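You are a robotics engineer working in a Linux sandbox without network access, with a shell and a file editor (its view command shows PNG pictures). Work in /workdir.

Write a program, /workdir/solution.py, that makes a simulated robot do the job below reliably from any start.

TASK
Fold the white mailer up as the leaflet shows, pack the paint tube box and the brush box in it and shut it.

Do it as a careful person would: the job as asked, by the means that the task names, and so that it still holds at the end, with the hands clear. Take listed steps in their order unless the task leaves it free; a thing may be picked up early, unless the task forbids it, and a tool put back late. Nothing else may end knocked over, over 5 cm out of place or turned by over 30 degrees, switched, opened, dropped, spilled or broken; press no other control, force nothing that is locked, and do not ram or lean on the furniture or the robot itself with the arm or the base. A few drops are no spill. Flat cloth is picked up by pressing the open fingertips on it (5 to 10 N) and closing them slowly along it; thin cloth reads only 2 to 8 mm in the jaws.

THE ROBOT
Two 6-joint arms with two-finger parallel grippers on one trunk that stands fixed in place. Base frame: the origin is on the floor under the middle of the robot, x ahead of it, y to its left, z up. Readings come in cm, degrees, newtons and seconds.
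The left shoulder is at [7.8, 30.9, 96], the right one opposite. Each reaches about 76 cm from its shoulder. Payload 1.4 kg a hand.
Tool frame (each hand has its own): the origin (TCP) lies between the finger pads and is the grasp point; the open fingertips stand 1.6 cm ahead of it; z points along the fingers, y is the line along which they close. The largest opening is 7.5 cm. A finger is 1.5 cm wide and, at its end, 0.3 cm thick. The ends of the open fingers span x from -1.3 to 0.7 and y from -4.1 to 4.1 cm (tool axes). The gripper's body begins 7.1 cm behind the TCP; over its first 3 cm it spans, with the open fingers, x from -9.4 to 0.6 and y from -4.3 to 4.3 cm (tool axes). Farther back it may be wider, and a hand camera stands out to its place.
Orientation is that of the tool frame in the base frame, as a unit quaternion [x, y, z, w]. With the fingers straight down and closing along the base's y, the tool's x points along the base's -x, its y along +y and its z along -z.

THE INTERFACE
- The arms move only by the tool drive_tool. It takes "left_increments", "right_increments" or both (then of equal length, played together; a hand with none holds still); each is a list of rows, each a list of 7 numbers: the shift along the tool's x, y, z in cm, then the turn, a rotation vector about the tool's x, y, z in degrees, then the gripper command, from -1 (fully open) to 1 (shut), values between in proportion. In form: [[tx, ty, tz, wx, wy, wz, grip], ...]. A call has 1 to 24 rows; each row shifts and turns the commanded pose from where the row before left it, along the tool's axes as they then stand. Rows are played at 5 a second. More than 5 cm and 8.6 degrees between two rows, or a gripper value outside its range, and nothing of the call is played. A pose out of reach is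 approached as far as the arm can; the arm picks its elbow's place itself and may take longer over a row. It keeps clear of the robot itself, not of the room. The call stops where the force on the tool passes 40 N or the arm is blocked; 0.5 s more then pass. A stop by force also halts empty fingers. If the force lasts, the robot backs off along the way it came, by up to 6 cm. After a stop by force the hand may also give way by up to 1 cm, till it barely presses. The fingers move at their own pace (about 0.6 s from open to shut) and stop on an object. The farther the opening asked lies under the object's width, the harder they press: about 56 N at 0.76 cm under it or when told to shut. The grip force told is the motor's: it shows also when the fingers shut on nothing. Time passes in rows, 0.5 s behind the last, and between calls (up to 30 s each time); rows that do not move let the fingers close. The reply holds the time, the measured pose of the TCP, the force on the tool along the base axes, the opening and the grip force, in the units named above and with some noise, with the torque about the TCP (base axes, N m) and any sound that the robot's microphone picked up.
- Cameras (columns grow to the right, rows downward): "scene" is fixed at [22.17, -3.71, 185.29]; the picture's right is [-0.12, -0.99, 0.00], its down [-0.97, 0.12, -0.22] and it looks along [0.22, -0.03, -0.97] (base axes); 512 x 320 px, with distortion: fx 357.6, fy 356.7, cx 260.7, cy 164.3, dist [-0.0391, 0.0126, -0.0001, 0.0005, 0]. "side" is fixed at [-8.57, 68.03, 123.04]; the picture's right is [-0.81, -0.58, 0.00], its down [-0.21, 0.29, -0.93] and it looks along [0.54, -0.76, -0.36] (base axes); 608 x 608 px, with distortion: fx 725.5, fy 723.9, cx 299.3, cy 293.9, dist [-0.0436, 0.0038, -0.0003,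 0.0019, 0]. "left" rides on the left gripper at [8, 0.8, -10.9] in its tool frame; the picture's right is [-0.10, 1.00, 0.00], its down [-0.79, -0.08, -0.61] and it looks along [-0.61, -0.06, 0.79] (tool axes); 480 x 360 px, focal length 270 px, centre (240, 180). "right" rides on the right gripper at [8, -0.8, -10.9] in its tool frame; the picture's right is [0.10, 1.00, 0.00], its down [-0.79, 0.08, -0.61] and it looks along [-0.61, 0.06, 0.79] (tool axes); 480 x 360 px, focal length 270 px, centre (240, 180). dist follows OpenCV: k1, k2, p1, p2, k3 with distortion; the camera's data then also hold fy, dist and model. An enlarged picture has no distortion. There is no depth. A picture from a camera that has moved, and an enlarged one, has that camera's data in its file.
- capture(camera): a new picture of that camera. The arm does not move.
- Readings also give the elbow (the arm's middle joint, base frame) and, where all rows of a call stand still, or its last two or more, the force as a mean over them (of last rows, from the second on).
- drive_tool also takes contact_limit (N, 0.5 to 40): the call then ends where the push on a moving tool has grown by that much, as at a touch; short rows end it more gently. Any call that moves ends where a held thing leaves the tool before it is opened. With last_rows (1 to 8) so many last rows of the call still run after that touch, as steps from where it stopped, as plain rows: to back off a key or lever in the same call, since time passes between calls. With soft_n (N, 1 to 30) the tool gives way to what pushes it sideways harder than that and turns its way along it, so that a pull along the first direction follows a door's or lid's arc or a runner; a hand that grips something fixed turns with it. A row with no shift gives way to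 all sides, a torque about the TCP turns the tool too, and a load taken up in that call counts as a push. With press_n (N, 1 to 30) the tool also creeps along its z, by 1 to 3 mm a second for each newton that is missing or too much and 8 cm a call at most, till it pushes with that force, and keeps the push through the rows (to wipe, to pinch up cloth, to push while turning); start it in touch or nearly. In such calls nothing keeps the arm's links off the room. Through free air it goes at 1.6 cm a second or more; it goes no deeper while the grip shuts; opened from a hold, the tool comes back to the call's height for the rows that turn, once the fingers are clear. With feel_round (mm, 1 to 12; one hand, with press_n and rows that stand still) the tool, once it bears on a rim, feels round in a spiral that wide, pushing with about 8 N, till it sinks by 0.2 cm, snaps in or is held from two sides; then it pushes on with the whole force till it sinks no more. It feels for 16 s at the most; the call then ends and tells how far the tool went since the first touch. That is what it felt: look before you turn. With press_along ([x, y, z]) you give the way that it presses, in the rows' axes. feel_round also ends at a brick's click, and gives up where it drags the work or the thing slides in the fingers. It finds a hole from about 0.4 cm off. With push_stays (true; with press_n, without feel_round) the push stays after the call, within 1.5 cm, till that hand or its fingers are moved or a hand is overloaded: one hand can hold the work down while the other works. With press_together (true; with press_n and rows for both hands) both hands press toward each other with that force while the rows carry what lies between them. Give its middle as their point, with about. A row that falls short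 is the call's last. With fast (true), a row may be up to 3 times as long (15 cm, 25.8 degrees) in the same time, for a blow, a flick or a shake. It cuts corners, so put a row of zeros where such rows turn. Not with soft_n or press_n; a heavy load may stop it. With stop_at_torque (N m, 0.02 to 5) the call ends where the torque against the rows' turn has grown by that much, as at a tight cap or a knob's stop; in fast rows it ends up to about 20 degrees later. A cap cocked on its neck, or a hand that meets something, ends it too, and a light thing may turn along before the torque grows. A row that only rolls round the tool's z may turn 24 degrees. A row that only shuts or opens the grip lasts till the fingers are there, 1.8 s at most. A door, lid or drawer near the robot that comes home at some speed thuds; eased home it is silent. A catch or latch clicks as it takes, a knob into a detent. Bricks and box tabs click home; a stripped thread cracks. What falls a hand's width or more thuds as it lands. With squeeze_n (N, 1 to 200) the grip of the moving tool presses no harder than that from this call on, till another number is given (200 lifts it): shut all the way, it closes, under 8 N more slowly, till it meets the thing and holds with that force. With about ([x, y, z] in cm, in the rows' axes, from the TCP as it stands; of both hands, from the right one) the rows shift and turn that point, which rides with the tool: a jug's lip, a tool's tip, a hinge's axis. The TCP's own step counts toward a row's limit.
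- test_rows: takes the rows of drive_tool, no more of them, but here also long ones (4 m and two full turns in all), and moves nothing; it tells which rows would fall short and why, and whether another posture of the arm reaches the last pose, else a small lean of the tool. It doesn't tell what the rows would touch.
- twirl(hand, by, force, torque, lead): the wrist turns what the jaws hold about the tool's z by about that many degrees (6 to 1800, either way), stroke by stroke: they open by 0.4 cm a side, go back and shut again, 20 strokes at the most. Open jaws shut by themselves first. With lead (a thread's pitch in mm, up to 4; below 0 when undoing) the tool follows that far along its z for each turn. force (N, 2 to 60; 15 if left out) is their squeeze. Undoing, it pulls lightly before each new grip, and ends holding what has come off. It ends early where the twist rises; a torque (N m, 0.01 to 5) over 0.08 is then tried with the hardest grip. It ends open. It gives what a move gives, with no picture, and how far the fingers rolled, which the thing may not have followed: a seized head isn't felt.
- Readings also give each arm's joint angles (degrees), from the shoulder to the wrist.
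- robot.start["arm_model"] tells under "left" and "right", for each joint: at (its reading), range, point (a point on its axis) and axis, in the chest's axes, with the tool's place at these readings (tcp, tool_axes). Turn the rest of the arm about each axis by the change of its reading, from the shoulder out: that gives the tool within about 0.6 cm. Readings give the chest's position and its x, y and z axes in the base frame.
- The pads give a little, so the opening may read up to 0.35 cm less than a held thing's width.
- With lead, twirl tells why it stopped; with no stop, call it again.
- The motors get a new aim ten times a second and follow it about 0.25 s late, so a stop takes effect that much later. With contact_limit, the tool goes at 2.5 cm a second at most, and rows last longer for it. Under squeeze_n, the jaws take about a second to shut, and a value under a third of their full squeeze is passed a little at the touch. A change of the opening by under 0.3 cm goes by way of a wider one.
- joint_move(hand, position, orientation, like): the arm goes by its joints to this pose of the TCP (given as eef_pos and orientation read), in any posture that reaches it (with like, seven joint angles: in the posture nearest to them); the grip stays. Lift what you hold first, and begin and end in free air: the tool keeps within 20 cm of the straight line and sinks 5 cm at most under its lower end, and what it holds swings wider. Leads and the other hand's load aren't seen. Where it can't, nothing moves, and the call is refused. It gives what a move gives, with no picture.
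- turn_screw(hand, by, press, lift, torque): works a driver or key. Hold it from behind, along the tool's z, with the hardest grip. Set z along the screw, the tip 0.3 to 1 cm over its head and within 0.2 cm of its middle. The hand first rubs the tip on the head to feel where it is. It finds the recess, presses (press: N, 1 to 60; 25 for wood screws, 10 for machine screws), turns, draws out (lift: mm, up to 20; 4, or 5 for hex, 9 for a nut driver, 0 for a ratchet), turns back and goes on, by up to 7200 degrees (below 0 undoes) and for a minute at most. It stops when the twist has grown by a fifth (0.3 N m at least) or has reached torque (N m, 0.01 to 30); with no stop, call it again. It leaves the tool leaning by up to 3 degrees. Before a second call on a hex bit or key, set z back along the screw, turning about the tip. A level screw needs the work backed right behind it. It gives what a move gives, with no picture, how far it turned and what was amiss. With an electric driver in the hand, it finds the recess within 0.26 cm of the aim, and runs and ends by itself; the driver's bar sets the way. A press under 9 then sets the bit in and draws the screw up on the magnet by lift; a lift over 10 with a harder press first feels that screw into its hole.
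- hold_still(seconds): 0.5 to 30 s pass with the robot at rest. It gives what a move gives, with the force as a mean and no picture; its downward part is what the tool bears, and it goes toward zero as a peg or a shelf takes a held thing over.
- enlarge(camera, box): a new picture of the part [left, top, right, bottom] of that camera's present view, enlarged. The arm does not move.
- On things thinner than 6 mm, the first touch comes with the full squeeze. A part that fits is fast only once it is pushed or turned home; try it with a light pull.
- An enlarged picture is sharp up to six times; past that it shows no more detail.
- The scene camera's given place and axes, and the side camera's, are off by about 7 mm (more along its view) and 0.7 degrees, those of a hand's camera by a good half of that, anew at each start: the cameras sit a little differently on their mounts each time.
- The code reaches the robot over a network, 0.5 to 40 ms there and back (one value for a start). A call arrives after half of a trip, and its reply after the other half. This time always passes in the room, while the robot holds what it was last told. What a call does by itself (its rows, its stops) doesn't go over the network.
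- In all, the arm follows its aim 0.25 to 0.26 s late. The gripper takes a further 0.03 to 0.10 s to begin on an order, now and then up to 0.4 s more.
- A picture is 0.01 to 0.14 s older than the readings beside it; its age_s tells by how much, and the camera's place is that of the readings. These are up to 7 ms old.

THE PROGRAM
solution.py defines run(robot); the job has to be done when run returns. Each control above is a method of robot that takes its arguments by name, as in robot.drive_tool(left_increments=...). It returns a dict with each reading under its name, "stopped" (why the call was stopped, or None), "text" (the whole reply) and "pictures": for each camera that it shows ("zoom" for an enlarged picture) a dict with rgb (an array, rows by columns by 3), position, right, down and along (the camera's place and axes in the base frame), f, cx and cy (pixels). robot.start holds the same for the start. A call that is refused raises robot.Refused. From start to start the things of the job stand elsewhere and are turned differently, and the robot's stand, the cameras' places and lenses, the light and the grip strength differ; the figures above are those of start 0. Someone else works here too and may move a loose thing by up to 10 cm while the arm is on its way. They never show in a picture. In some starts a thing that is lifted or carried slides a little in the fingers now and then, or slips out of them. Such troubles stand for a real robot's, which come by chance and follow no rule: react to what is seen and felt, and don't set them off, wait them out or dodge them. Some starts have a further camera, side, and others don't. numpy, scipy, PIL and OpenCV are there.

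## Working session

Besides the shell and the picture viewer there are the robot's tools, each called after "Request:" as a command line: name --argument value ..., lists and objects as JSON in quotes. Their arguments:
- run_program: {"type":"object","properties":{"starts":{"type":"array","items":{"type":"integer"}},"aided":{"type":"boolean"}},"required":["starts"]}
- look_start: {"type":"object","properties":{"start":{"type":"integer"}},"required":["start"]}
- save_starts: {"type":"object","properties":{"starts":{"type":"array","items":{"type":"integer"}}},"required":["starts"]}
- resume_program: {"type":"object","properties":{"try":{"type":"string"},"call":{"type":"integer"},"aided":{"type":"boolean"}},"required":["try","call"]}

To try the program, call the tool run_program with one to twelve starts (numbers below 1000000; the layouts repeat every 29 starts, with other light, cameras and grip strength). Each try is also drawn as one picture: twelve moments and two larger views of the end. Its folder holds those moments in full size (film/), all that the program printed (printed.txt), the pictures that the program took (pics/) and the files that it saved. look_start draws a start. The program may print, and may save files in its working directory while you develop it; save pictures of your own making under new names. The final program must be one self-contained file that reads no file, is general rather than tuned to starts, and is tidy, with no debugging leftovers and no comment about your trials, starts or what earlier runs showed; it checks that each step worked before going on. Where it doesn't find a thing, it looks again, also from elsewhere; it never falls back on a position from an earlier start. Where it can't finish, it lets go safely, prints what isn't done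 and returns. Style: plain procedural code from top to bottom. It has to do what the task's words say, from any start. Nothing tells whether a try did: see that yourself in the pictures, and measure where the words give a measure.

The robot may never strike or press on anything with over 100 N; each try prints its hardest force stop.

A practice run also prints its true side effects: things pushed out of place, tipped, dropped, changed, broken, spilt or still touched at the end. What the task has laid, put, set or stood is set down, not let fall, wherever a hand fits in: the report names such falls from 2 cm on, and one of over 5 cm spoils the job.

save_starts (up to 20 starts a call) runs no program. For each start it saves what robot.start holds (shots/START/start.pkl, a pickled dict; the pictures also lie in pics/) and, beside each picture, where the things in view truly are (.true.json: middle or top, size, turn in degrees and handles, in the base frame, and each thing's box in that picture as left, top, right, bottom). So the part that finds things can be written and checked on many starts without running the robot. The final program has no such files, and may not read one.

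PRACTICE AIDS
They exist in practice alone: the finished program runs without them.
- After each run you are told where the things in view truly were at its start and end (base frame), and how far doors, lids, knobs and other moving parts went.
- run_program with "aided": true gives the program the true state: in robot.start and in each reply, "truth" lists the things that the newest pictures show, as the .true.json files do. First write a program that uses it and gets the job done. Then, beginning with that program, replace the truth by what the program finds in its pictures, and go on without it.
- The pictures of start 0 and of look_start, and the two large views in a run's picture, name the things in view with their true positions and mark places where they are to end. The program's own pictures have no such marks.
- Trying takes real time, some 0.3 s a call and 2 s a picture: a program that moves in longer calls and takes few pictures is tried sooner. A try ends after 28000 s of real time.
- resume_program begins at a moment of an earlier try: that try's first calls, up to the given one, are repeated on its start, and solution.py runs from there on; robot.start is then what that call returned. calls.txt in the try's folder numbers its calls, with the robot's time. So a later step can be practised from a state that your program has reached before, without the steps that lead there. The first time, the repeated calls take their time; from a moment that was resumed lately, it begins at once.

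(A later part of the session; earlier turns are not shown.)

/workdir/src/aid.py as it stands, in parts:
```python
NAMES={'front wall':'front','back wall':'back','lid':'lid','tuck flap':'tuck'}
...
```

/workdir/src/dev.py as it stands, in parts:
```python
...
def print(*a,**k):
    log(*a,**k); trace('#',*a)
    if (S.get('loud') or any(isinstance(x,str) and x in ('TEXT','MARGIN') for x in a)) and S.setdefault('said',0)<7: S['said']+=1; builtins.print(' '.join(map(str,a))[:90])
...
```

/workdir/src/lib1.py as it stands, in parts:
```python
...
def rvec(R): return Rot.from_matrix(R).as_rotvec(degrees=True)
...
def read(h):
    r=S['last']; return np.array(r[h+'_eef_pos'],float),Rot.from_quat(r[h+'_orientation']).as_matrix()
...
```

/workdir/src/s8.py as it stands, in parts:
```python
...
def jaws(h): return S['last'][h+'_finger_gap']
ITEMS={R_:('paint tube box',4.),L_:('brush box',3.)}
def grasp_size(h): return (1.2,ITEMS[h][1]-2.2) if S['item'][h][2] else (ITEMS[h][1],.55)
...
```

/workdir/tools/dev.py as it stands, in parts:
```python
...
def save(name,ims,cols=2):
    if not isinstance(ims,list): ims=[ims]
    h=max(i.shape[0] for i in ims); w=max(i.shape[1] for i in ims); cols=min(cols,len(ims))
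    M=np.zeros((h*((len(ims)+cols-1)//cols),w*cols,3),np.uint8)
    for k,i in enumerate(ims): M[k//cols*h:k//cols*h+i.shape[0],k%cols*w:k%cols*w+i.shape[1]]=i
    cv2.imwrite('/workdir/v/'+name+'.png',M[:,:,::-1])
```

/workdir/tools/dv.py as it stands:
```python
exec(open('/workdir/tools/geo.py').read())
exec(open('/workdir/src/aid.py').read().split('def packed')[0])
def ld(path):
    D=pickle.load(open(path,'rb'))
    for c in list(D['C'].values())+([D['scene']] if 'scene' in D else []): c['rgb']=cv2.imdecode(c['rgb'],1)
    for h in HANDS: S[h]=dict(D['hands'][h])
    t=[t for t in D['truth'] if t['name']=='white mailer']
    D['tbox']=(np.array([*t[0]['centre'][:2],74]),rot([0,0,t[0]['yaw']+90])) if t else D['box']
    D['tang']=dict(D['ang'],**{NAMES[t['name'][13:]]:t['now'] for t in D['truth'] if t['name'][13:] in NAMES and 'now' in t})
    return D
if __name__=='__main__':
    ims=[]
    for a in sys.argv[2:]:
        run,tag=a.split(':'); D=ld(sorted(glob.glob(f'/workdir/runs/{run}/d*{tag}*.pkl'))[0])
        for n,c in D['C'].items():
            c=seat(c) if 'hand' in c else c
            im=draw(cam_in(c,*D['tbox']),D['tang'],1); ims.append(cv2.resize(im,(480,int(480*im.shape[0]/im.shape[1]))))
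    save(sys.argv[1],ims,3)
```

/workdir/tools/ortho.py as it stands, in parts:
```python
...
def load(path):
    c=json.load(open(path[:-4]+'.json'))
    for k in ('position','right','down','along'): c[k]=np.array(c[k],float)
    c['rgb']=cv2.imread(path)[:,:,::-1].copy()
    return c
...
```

View /workdir/v/a.png

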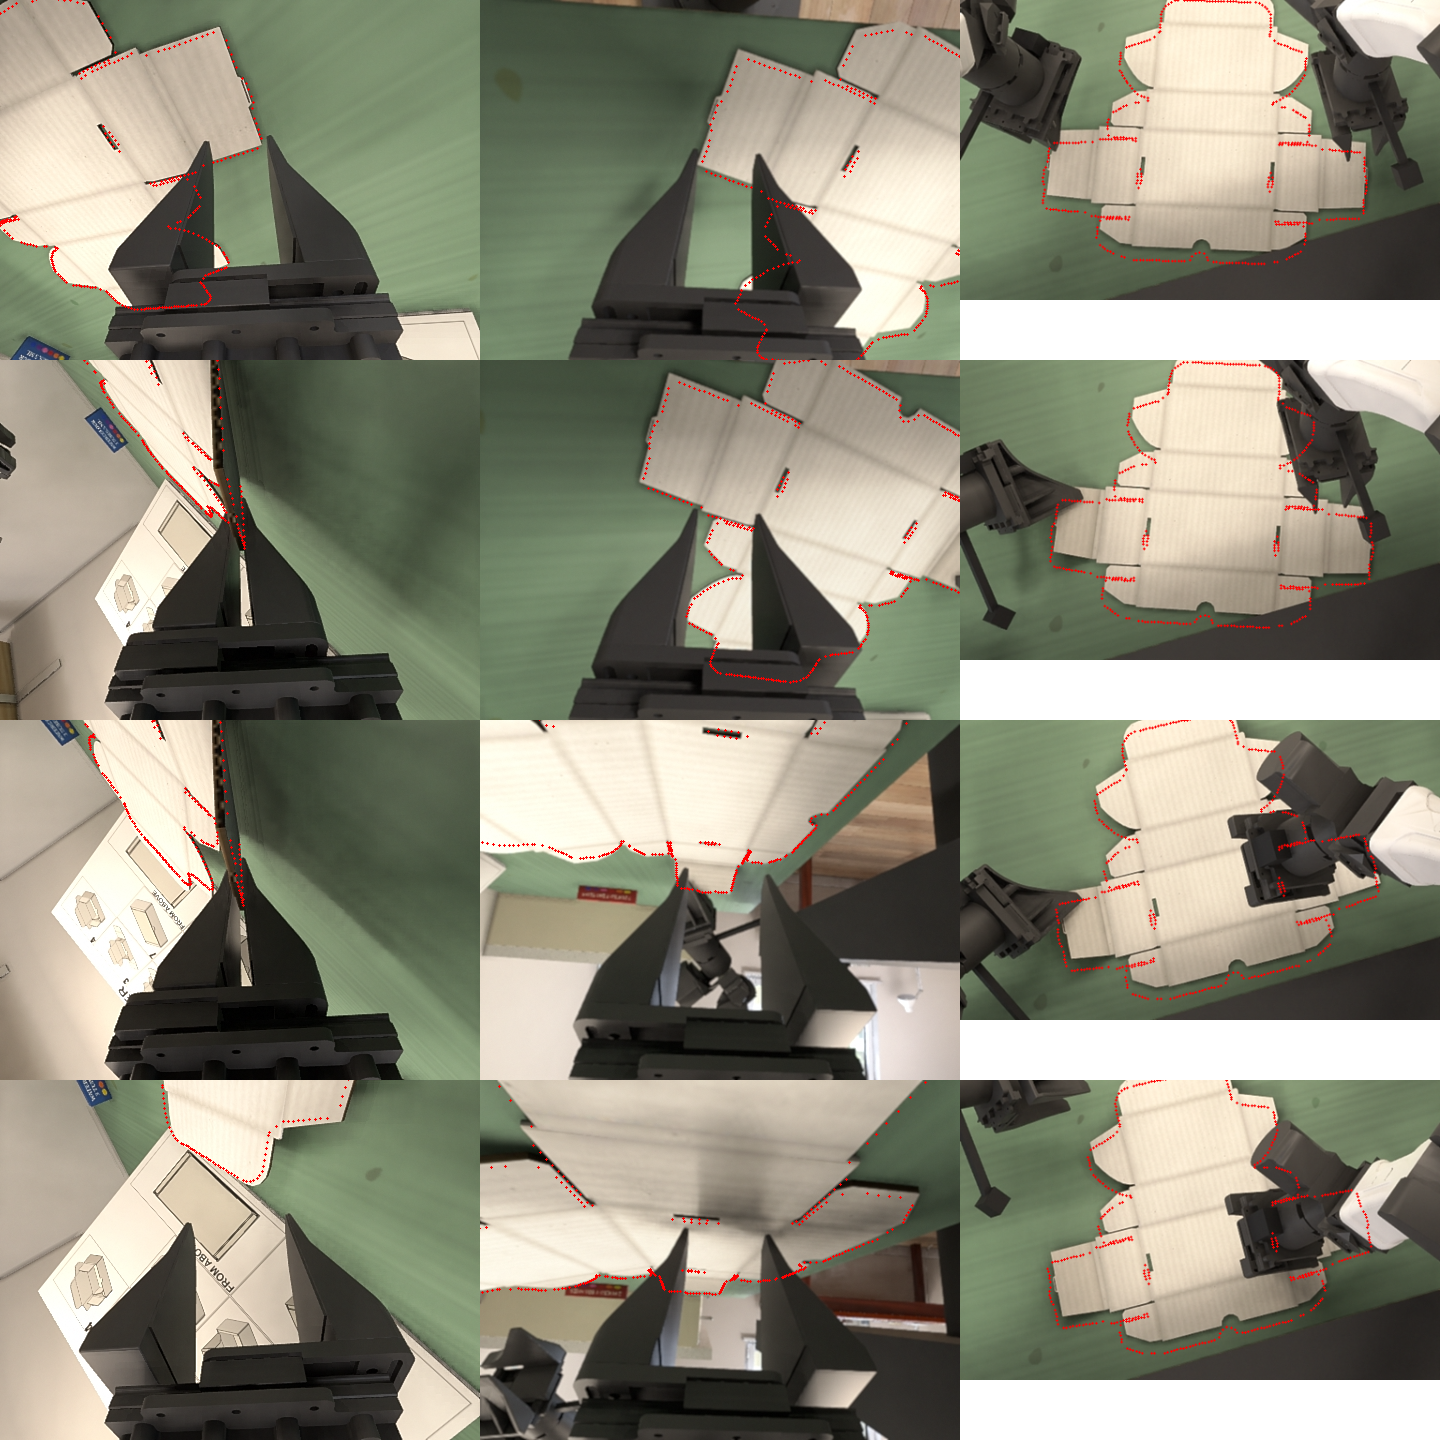

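View /workdir/v/b.png

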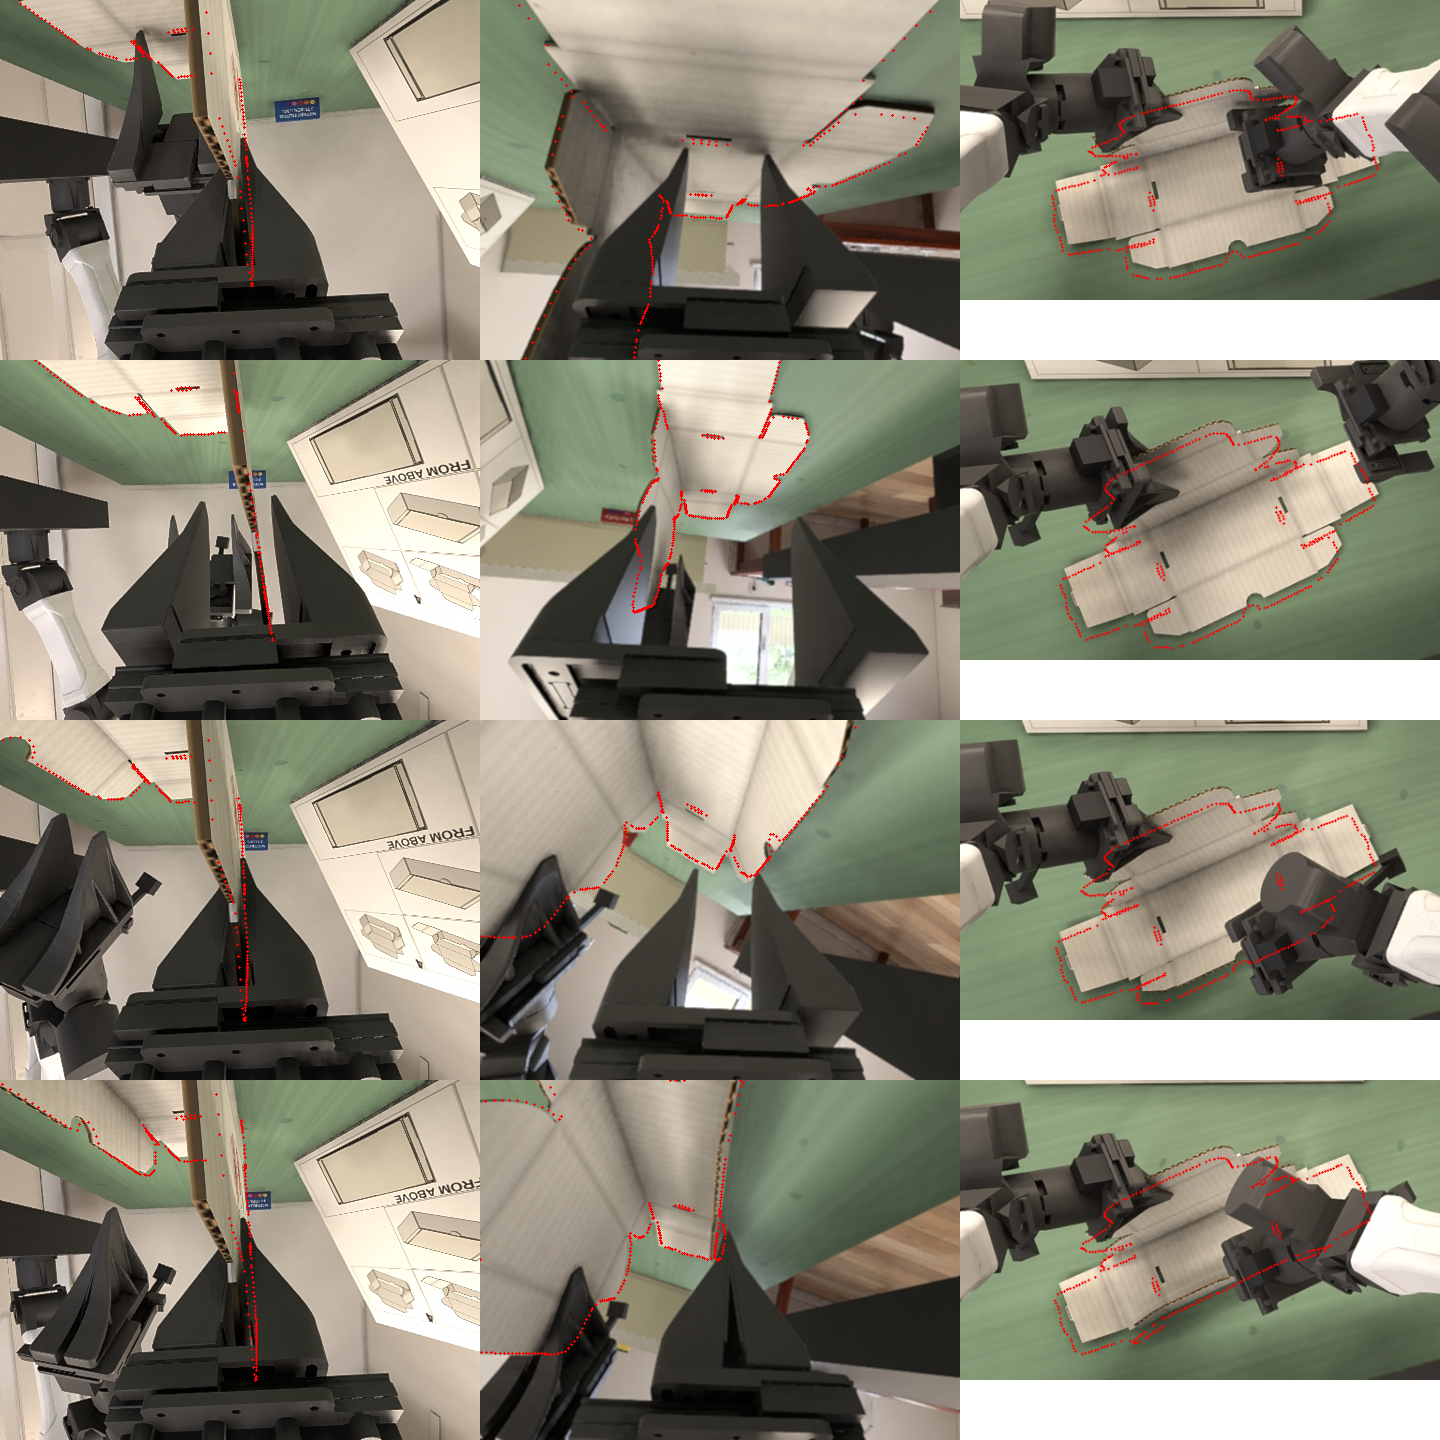

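```bash
cd /workdir; python3 tools/dv.py a 060_start7:fear 060_start7:bear 060_start7:under 060_start7:swapped; ls runs/060_start7/d*; python3 tools/dv.py b 060_start7:station2 060_start7:tray 060_start7:carriedl 060_start7:packed
```

```text
runs/060_start7/d003_start.pkl
runs/060_start7/d011_calib.pkl
runs/060_start7/d014_item_near.pkl
runs/060_start7/d022_item_parked.pkl
runs/060_start7/d024_item_near.pkl
runs/060_start7/d032_item_parked.pkl
runs/060_start7/d035_flat.pkl
runs/060_start7/d049_held.pkl
runs/060_start7/d056_down.pkl
runs/060_start7/d064_free.pkl
runs/060_start7/d076_gripped.pkl
runs/060_start7/d093_regrip.pkl
runs/060_start7/d104_creased.pkl
runs/060_start7/d119_front.pkl
runs/060_start7/d134_fearR.pkl
runs/060_start7/d145_bearR.pkl
runs/060_start7/d152_under.pkl
runs/060_start7/d166_swapped.pkl
runs/060_start7/d171_station2.pkl
runs/060_start7/d185_fearL.pkl
runs/060_start7/d197_bearL.pkl
runs/060_start7/d204_under.pkl
runs/060_start7/d219_tray.pkl
runs/060_start7/d222_item_near.pkl
runs/060_start7/d228_carriedl.pkl
runs/060_start7/d235_item_near.pkl
runs/060_start7/d241_carriedr.pkl
runs/060_start7/d248_packed.pkl
runs/060_start7/d252_lid.pkl
runs/060_start7/d258_held.pkl
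runs/060_start7/d271_wingR.pkl
runs/060_start7/d277_lid.pkl
runs/060_start7/d283_held.pkl
runs/060_start7/d295_wingL.pkl
runs/060_start7/d302_rim.pkl
runs/060_start7/d311_bent.pkl
runs/060_start7/d319_knee.pkl
runs/060_start7/d341_closed.pkl
runs/060_start7/d352_shut.pkl
```

View /workdir/v/a.png

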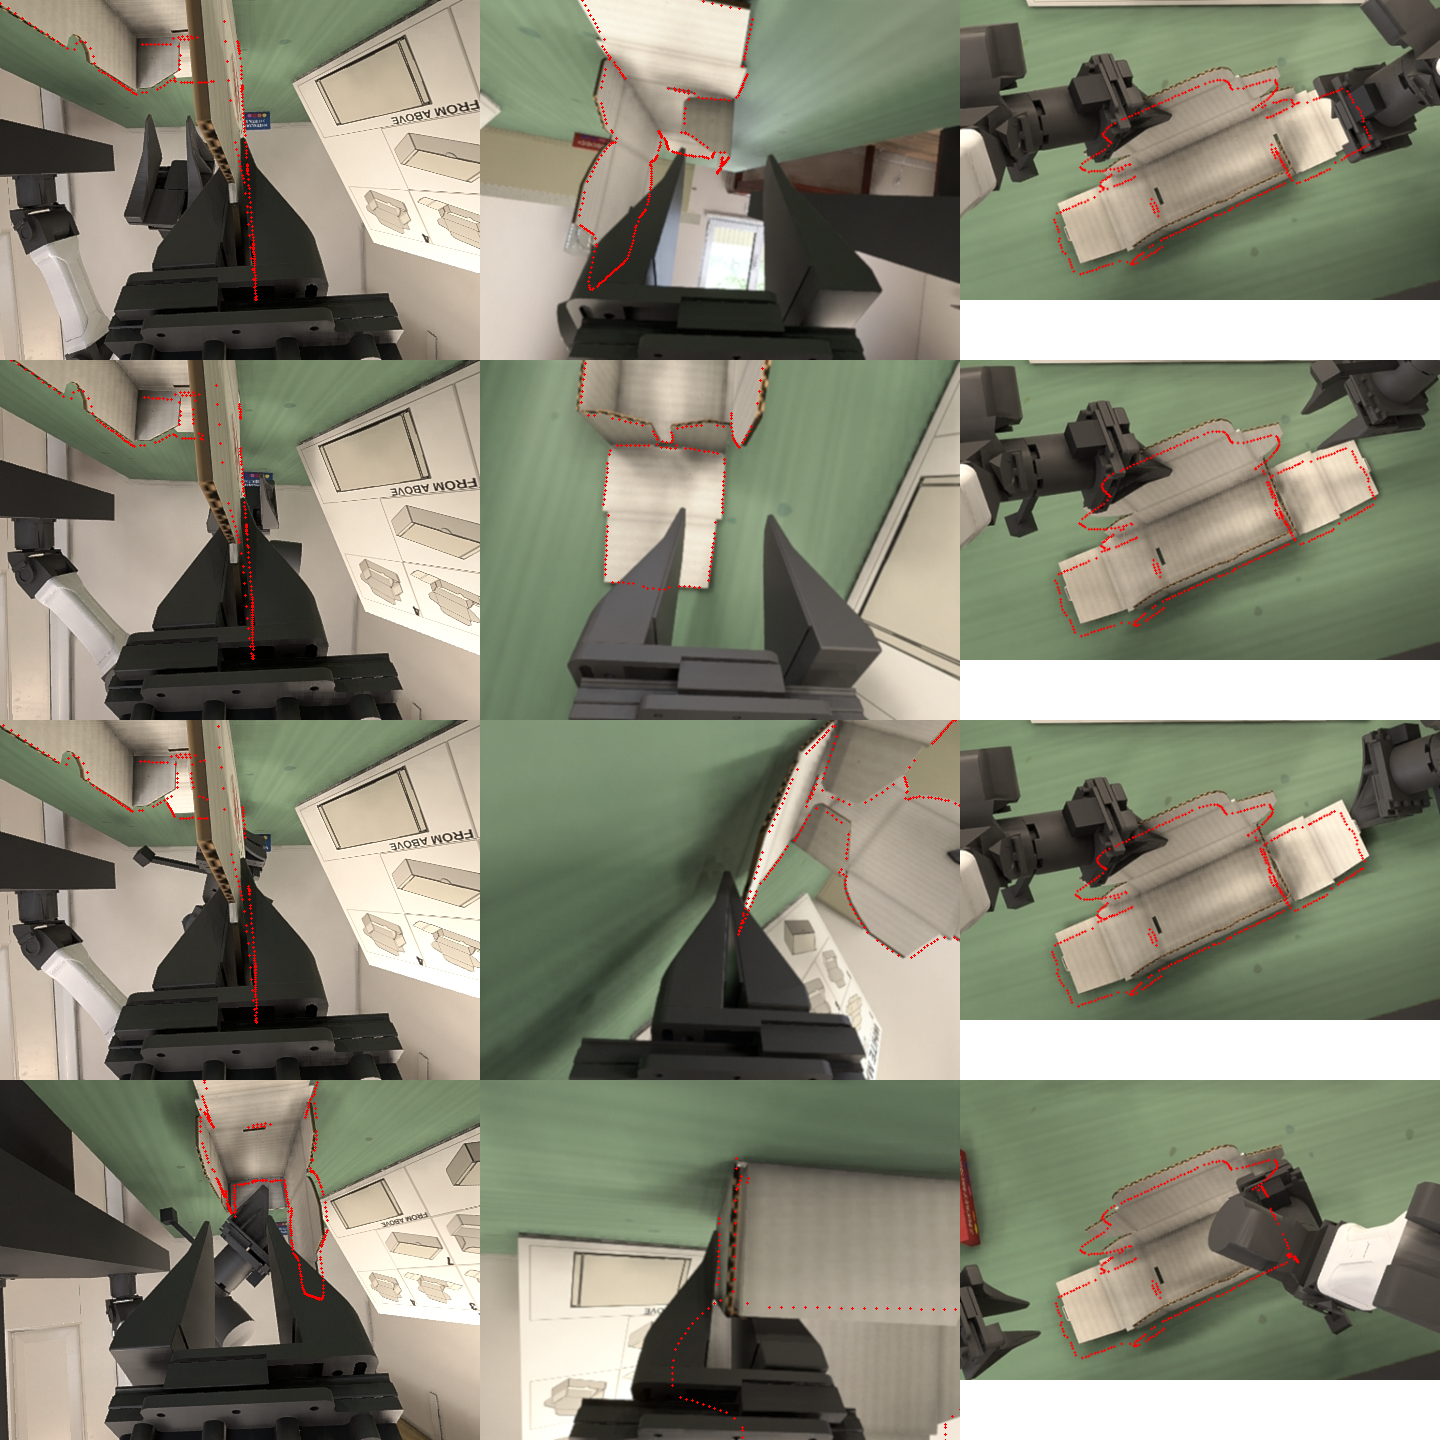

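View /workdir/v/b.png

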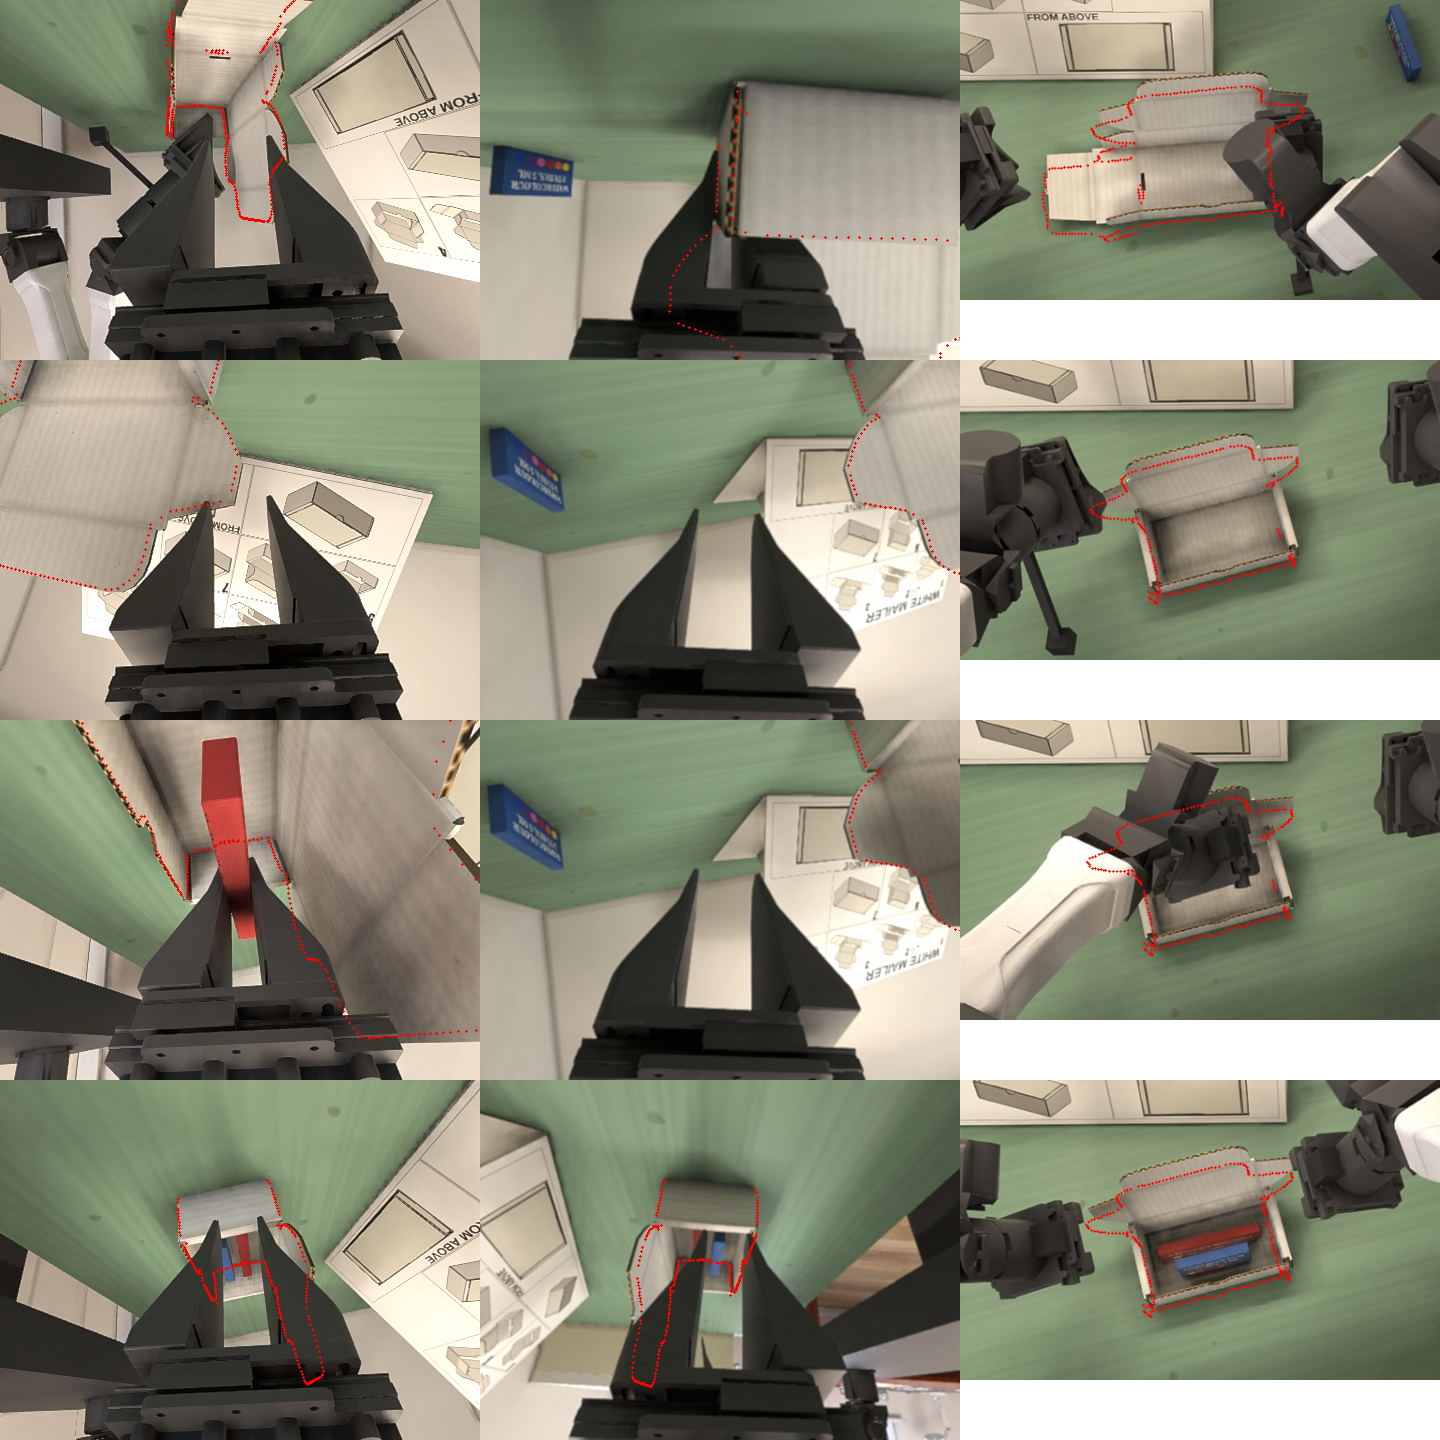

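```bash
cd /workdir; python3 tools/dv.py a 060_start7:252 060_start7:258 060_start7:271 060_start7:295; python3 tools/dv.py b 060_start7:311 060_start7:319 060_start7:closed 060_start7:shut
```

```text
(no output)
```

View /workdir/v/a.png

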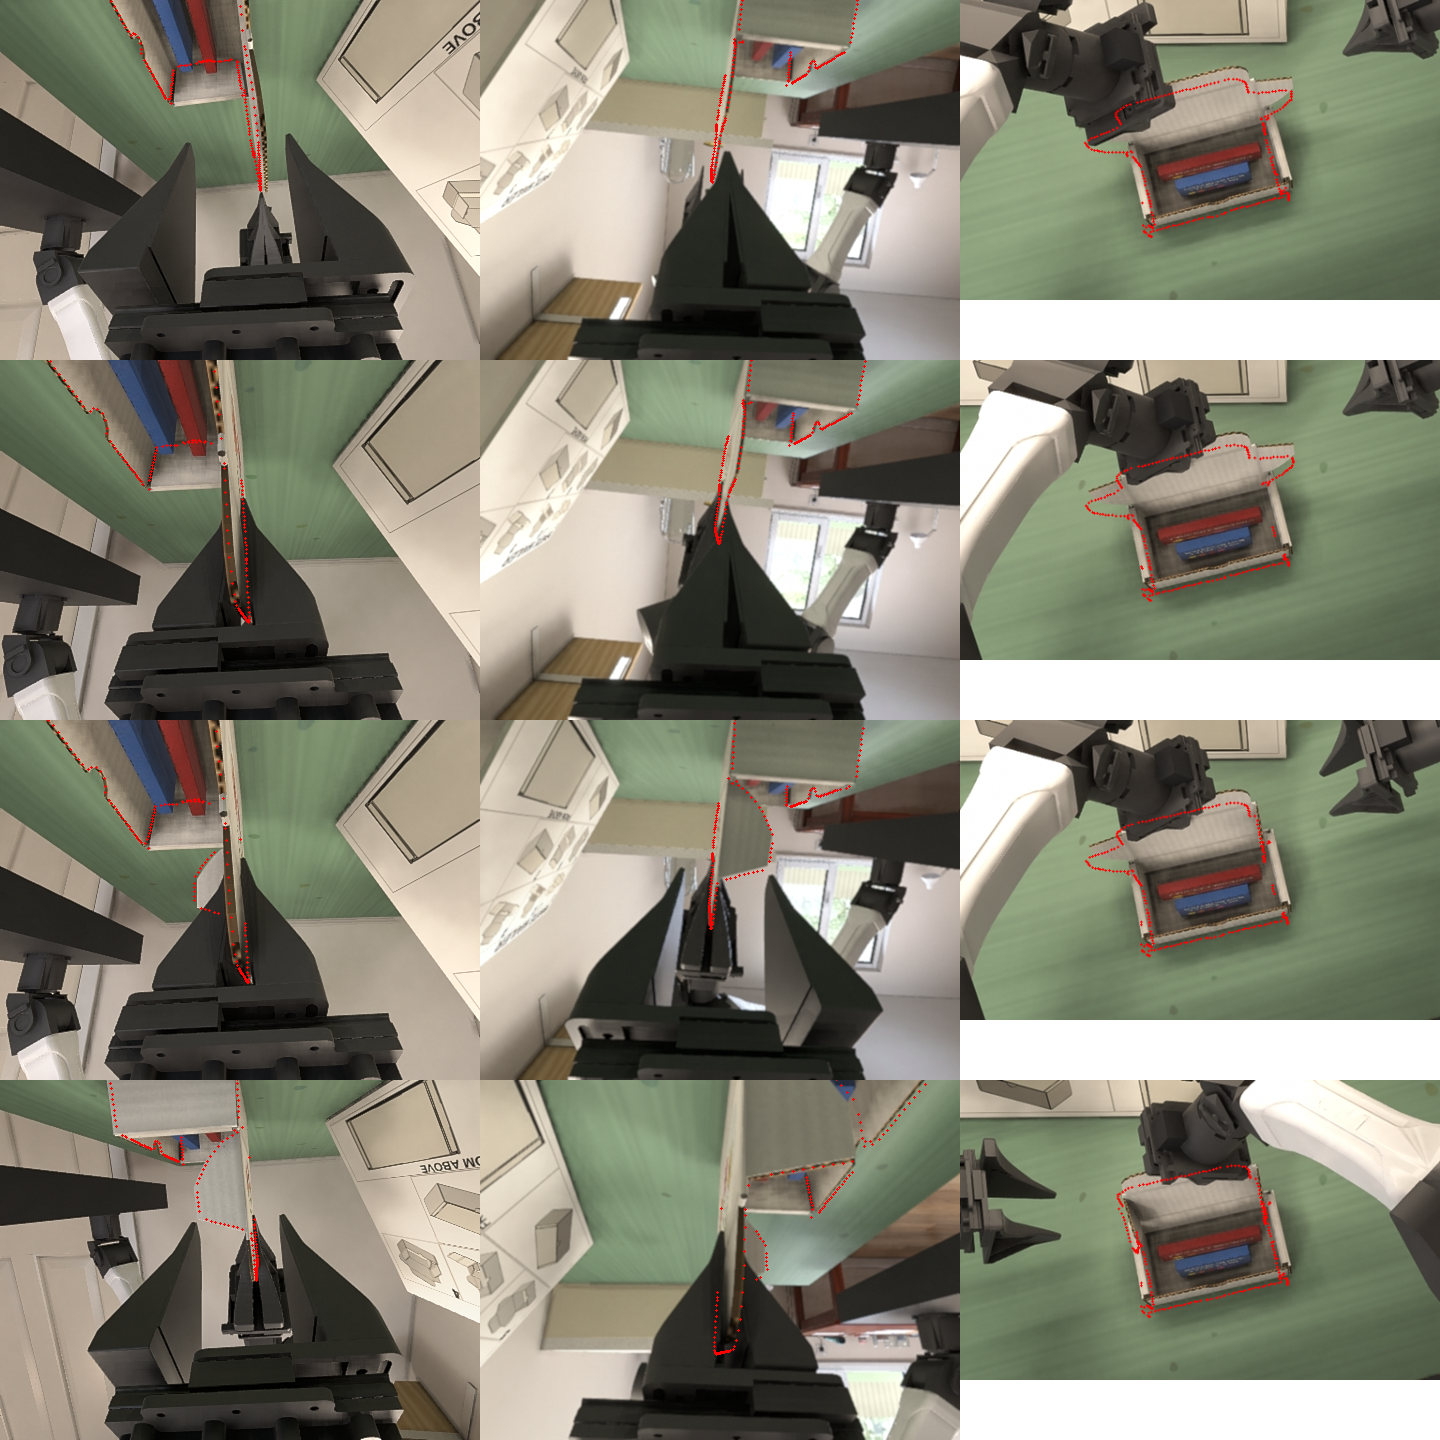

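View /workdir/v/b.png

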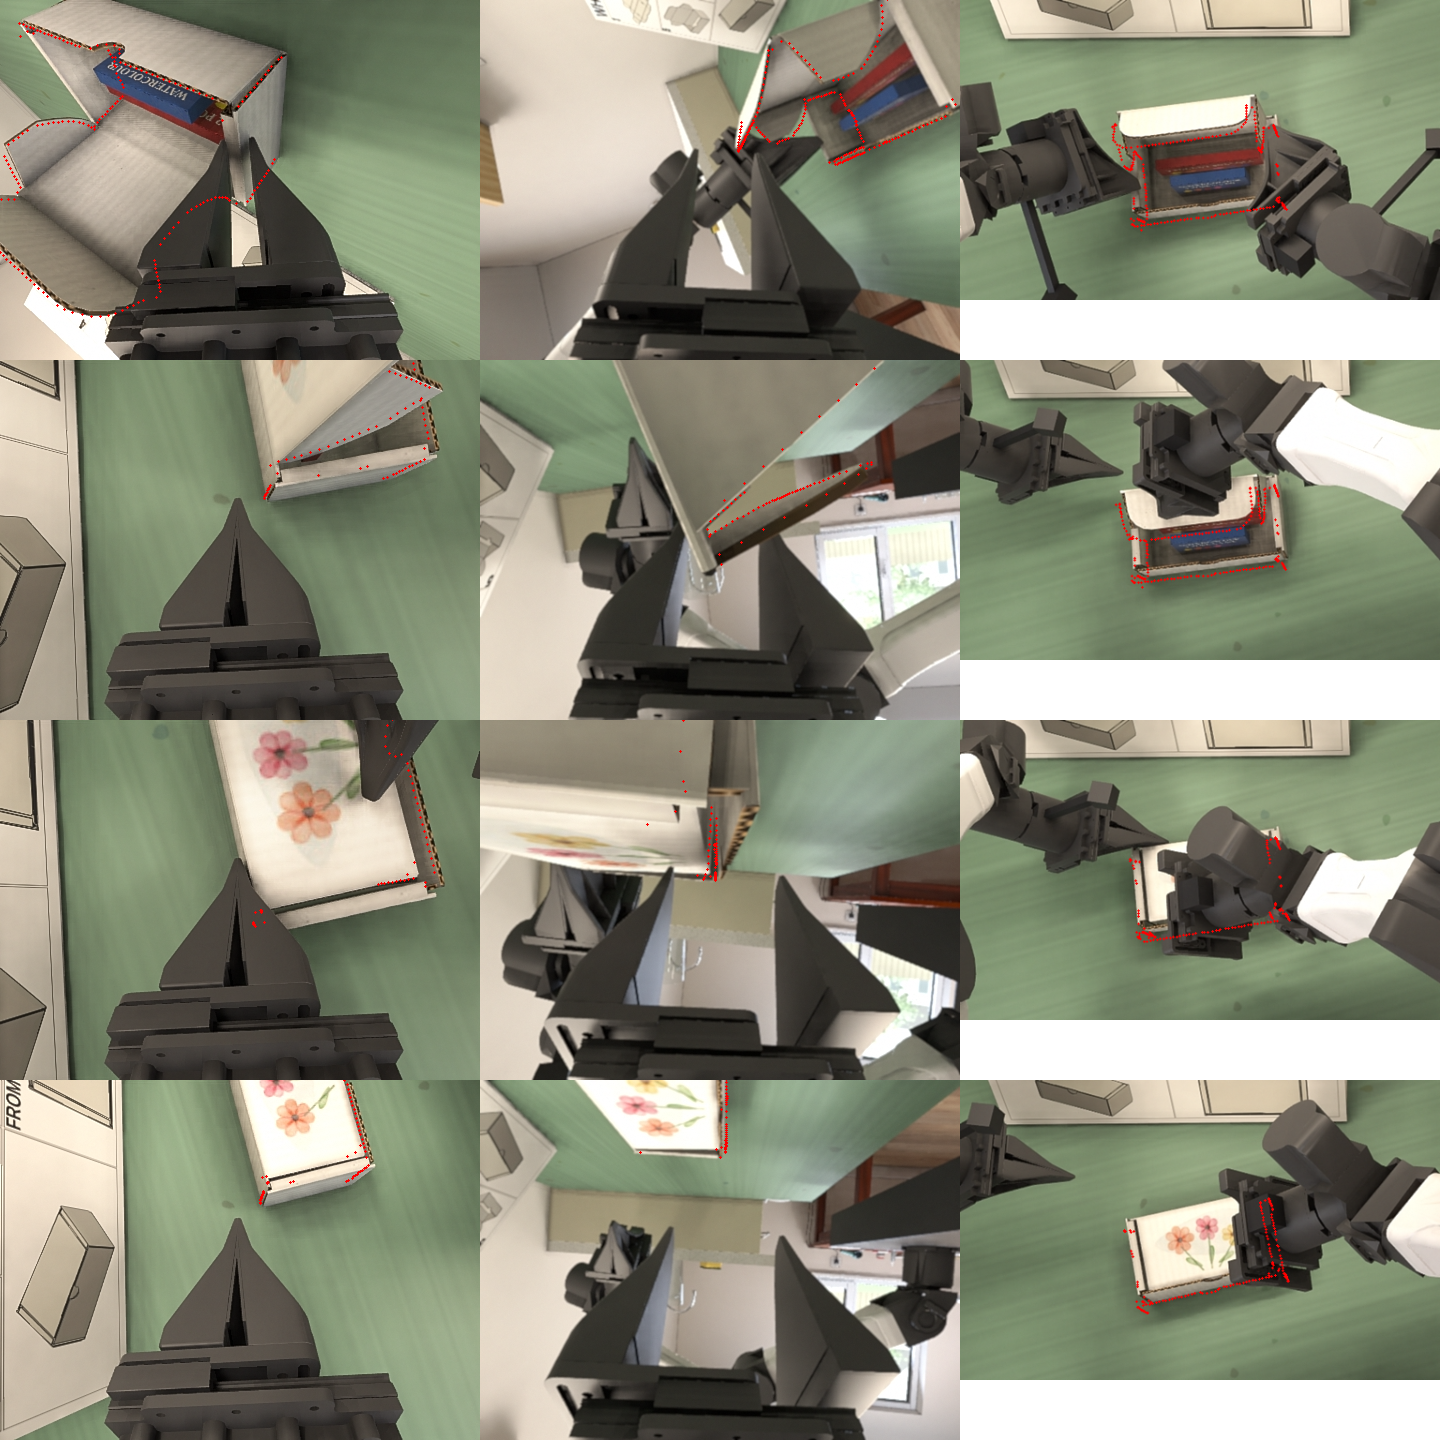

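```bash
cd /workdir; cat > tools/pri.py <<'E'
exec(open('/workdir/tools/dv.py').read().split("if __name__")[0])
from collections import defaultdict
E=defaultdict(list); A=defaultdict(lambda:defaultdict(list))
for f in sorted(glob.glob('runs/05[5-9]*/d*.pkl')+glob.glob('runs/060*/d*.pkl')):
    if '058_start4' in f: continue
    D=pickle.load(open(f,'rb')); tag=D['tag']
    if tag.startswith('item'):
        n={'left':'brush box','right':'paint tube box'}[D['hand']]; t=[t for t in D['truth'] if t['name']==n]
        if t:
            d=np.linalg.norm(D['prior'][0]-t[0]['centre'][:2])
            if d>1.2: print(f,'item moved',d.round(1),t[0]['centre'],t[0].get('tilt'),t[0]['yaw'])
        continue
    if 'free' not in D: continue
    t=[t for t in D['truth'] if t['name']=='white mailer']
    if not t: continue
    t=t[0]; o,Rb=D['box']; tag=re.sub('[LRlr]$','',tag) if tag[:4] in('fear','bear','wing','carr') else tag
    if tag=='held' and len(D['free']): tag='held2'
    E[tag].append([*(Rb.T@(np.array(t['centre'])-o)-[0,0,.15]),(t['yaw']+90-rvec(Rb)[2]+180)%360-180,t['tilt']])
    for t in D['truth']:
        k=NAMES.get(t['name'][13:])
        if k and 'now' in t: A[tag][k].append(t['now']-D['ang'].get(k,0))
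for tag,e in E.items():
    e=np.array(e); print(tag,len(e),'rms',np.sqrt((e**2).mean(0)),'max',np.abs(e).max(0))
    print('    ',' '.join('%s %.0f..%.0f'%(k,min(v),max(v)) for k,v in A[tag].items() if np.abs(v).max()>7))
E
python3 tools/pri.py; for r in runs/05[5-9]* runs/060*; do grep -h -A1 "pinched" $r/log.txt | grep -v "^--" | paste - - | grep -E "(ear|wing)[LR] " | sed -E 's/.* g ([0-9.-]+)\t[0-9]+ ([a-zA-Z]+) /\1 \2 /' | python3 -c "
import sys,re
for l in sys.stdin:
    g,n=l.split()[:2]; k=n[-1]+{'fear':'fe','bear':'be','wing':'wing'}[n[:4]]; m=re.search(k+r'=(-?\d+)',l); a=int(m[1]) if m else 0
    if float(g)<.36 or a<80 or float(g)>.7: print('$r',g,n,a)
"; done
```

```text
runs/055_start2/d023_item_parked.pkl item moved 1.8 [55.6, -35.1, 76.0] 90 -179.0
runs/057_start11/d223_item_lost.pkl item moved 25.0 [45.6, 22.2, 74.6] 0 -88.0
flat 40 rms [0.  0.2 0.1 0.2 0. ] max [0.2 0.8 0.1 1.  0. ]
     
held 34 rms [0.6 0.6 0.1 1.  0.6] max [1.1 1.8 0.1 3.  1. ]
     innerR -26..8 topR -7..10 outerR 0..19 topL -9..12 innerL -18..9 outerL -0..8
down 34 rms [0.4 0.3 0.1 1.2 0.8] max [0.6 0.5 0.1 3.  2. ]
     innerR -24..5 topR -7..11 outerR 0..25 topL -8..14 innerL -20..8
free 34 rms [0.1 0.1 0.1 0.5 0. ] max [0.1 0.1 0.1 1.  0. ]
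     
gripped 34 rms [0.4 0.1 0.1 0.5 0. ] max [0.9 0.3 0.1 1.  0. ]
     bearR -8..1
regrip 34 rms [0.4 0.2 0.1 0.8 0. ] max [0.6 0.4 0.1 1.  0. ]
     
creased 34 rms [0.7 0.4 0.1 0.5 1.3] max [1.1 1.2 0.3 1.  3. ]
     lid 1..10
front 34 rms [0.2 0.1 0.1 0.7 0. ] max [0.4 0.2 0.1 2.  0. ]
     fearL 1..9 fearR 4..9
fear 79 rms [0.4 0.3 0.2 0.9 1.1] max [1.2 1.3 0.3 3.  3. ]
     innerL -10..4 topL -4..10 fearL -6..43 front -17..6 innerR -10..3 topR -4..10
bear 69 rms [0.3 0.2 0.2 1.5 1.3] max [0.9 0.6 0.4 5.  3. ]
     innerL -12..3 bearL -15..9 back -4..8 innerR -13..2
under 66 rms [0.6 0.7 0.2 1.2 1.5] max [1.7 1.2 0.4 2.  3. ]
     innerL -7..8 topL -5..9 innerR -9..6 topR -4..11
swapped 33 rms [0.1 0.3 0.3 0.4 2.4] max [0.2 0.6 0.4 1.  3. ]
     innerL -10..4 topL -4..10 innerR -10..3 topR -4..10
station2 33 rms [0.5 0.5 0.3 0.6 2.1] max [1.1 0.8 0.6 1.  4. ]
     innerL -10..4 topL -4..10 innerR -10..3 topR -4..10
tray 33 rms [1.5 1.  0.1 2.6 0. ] max [3.3 2.9 0.1 8.  0. ]
     
carried 66 rms [0.2 0.4 0.1 0.9 0. ] max [1.1 2.3 0.1 4.  0. ]
     
packed 33 rms [0.  0.  0.1 0.  0. ] max [0.  0.  0.1 0.  0. ]
     
lid 65 rms [0.1 0.1 0.1 0.4 0. ] max [0.3 0.2 0.1 1.  0. ]
     
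held2 81 rms [0.2 0.1 0.1 0.2 0.7] max [0.6 0.1 0.3 1.  4. ]
     
wing 81 rms [0.4 0.1 0.1 1.3 0.9] max [2.4 0.4 0.3 3.  5. ]
     wingR -48..4 wingL -46..10
rim 31 rms [0.4 0.3 0.1 0.5 0. ] max [1.  0.5 0.1 1.  0. ]
     
bent 31 rms [0.1 0.2 0.1 0.9 0. ] max [0.4 0.6 0.1 2.  0. ]
     topL -4..12 innerL -13..3 wingL -8..0 lid -9..-2
wings 23 rms [0.  0.2 0.1 0.5 0. ] max [0.1 0.4 0.1 1.  0. ]
     wingL -8..0 topL -2..12 innerL -13..1
in 23 rms [ 7.1  5.2 25.1 29.7 29. ] max [ 19.7  20.   74.1 112.  104. ]
     wingL -45..-24 topL -2..12 innerL -13..1 wingR -45..-28 lid -48..-46 back -8..-0
closed 46 rms [ 0.8  0.3 17.7  5.  20. ] max [  1.5   0.9  74.1  11.  104. ]
     tuck -65..22 lid -57..2 front -6..12 topL -4..10 innerL -11..3
shut 46 rms [ 1.6  2.  17.7  4.  20. ] max [  5.2   8.3  74.1  13.  104. ]
     tuck -56..4 lid -37..1 topL -4..10 front -5..10 innerL -11..2
knee 22 rms [0.1 0.1 0.1 0.6 0. ] max [0.2 0.2 0.1 1.  0. ]
     tuck -2..31 lid -14..20 topL -4..10 innerL -11..3
runs/055_start11 0.0 fearL 25
runs/055_start15 0.01 bearL 10
runs/055_start2 0.01 fearL 56
runs/055_start4 0.02 fearL 14
runs/057_start4 0.01 fearL 22
runs/058_start15 0.01 bearL 7
runs/058_start2 0.0 fearL 63
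runs/058_start2 0.25 fearL 22
runs/058_start7 0.0 fearR 17
runs/059_start15 0.0 fearR 18
runs/059_start15 0.03 bearL 5
runs/059_start2 0.0 fearL 56
runs/060_start11 0.0 fearR 17
runs/060_start11 0.0 wingR 12
runs/060_start2 0.29 fearL 14
runs/060_start2 0.0 fearL 55
runs/060_start2 0.24 fearL 21
```

```bash
cd /workdir; cat > tools/g1.py <<'E'
exec(open('/workdir/tools/dv.py').read().split("if __name__")[0])
ims=[]
for a in sys.argv[1:]:
    run,tag=a.split(':'); D=ld(sorted(glob.glob(f'/workdir/runs/{run}/d*{tag}*.pkl'))[0])
    for n,c in D['C'].items():
        f=cv2.GaussianBlur(c['rgb'].astype(np.float32),(0,0),.8); g=(f[...,1]-f[...,0])/(f[...,1]+f[...,0]+40)
        im=cv2.applyColorMap(np.clip((g+.06)/.2*255,0,255).astype(np.uint8),cv2.COLORMAP_JET)[...,::-1]
        ims+=[cv2.resize(c['rgb'],(256,192),interpolation=cv2.INTER_AREA),cv2.resize(im,(256,192),interpolation=cv2.INTER_AREA)]
save('a',ims,6)
E
python3 tools/g1.py 060_start0:under 060_start2:creased 060_start3:fear 060_start9:rim 060_start11:bent 059_start4:lid 059_start15:down
```

```text
(no output)
```

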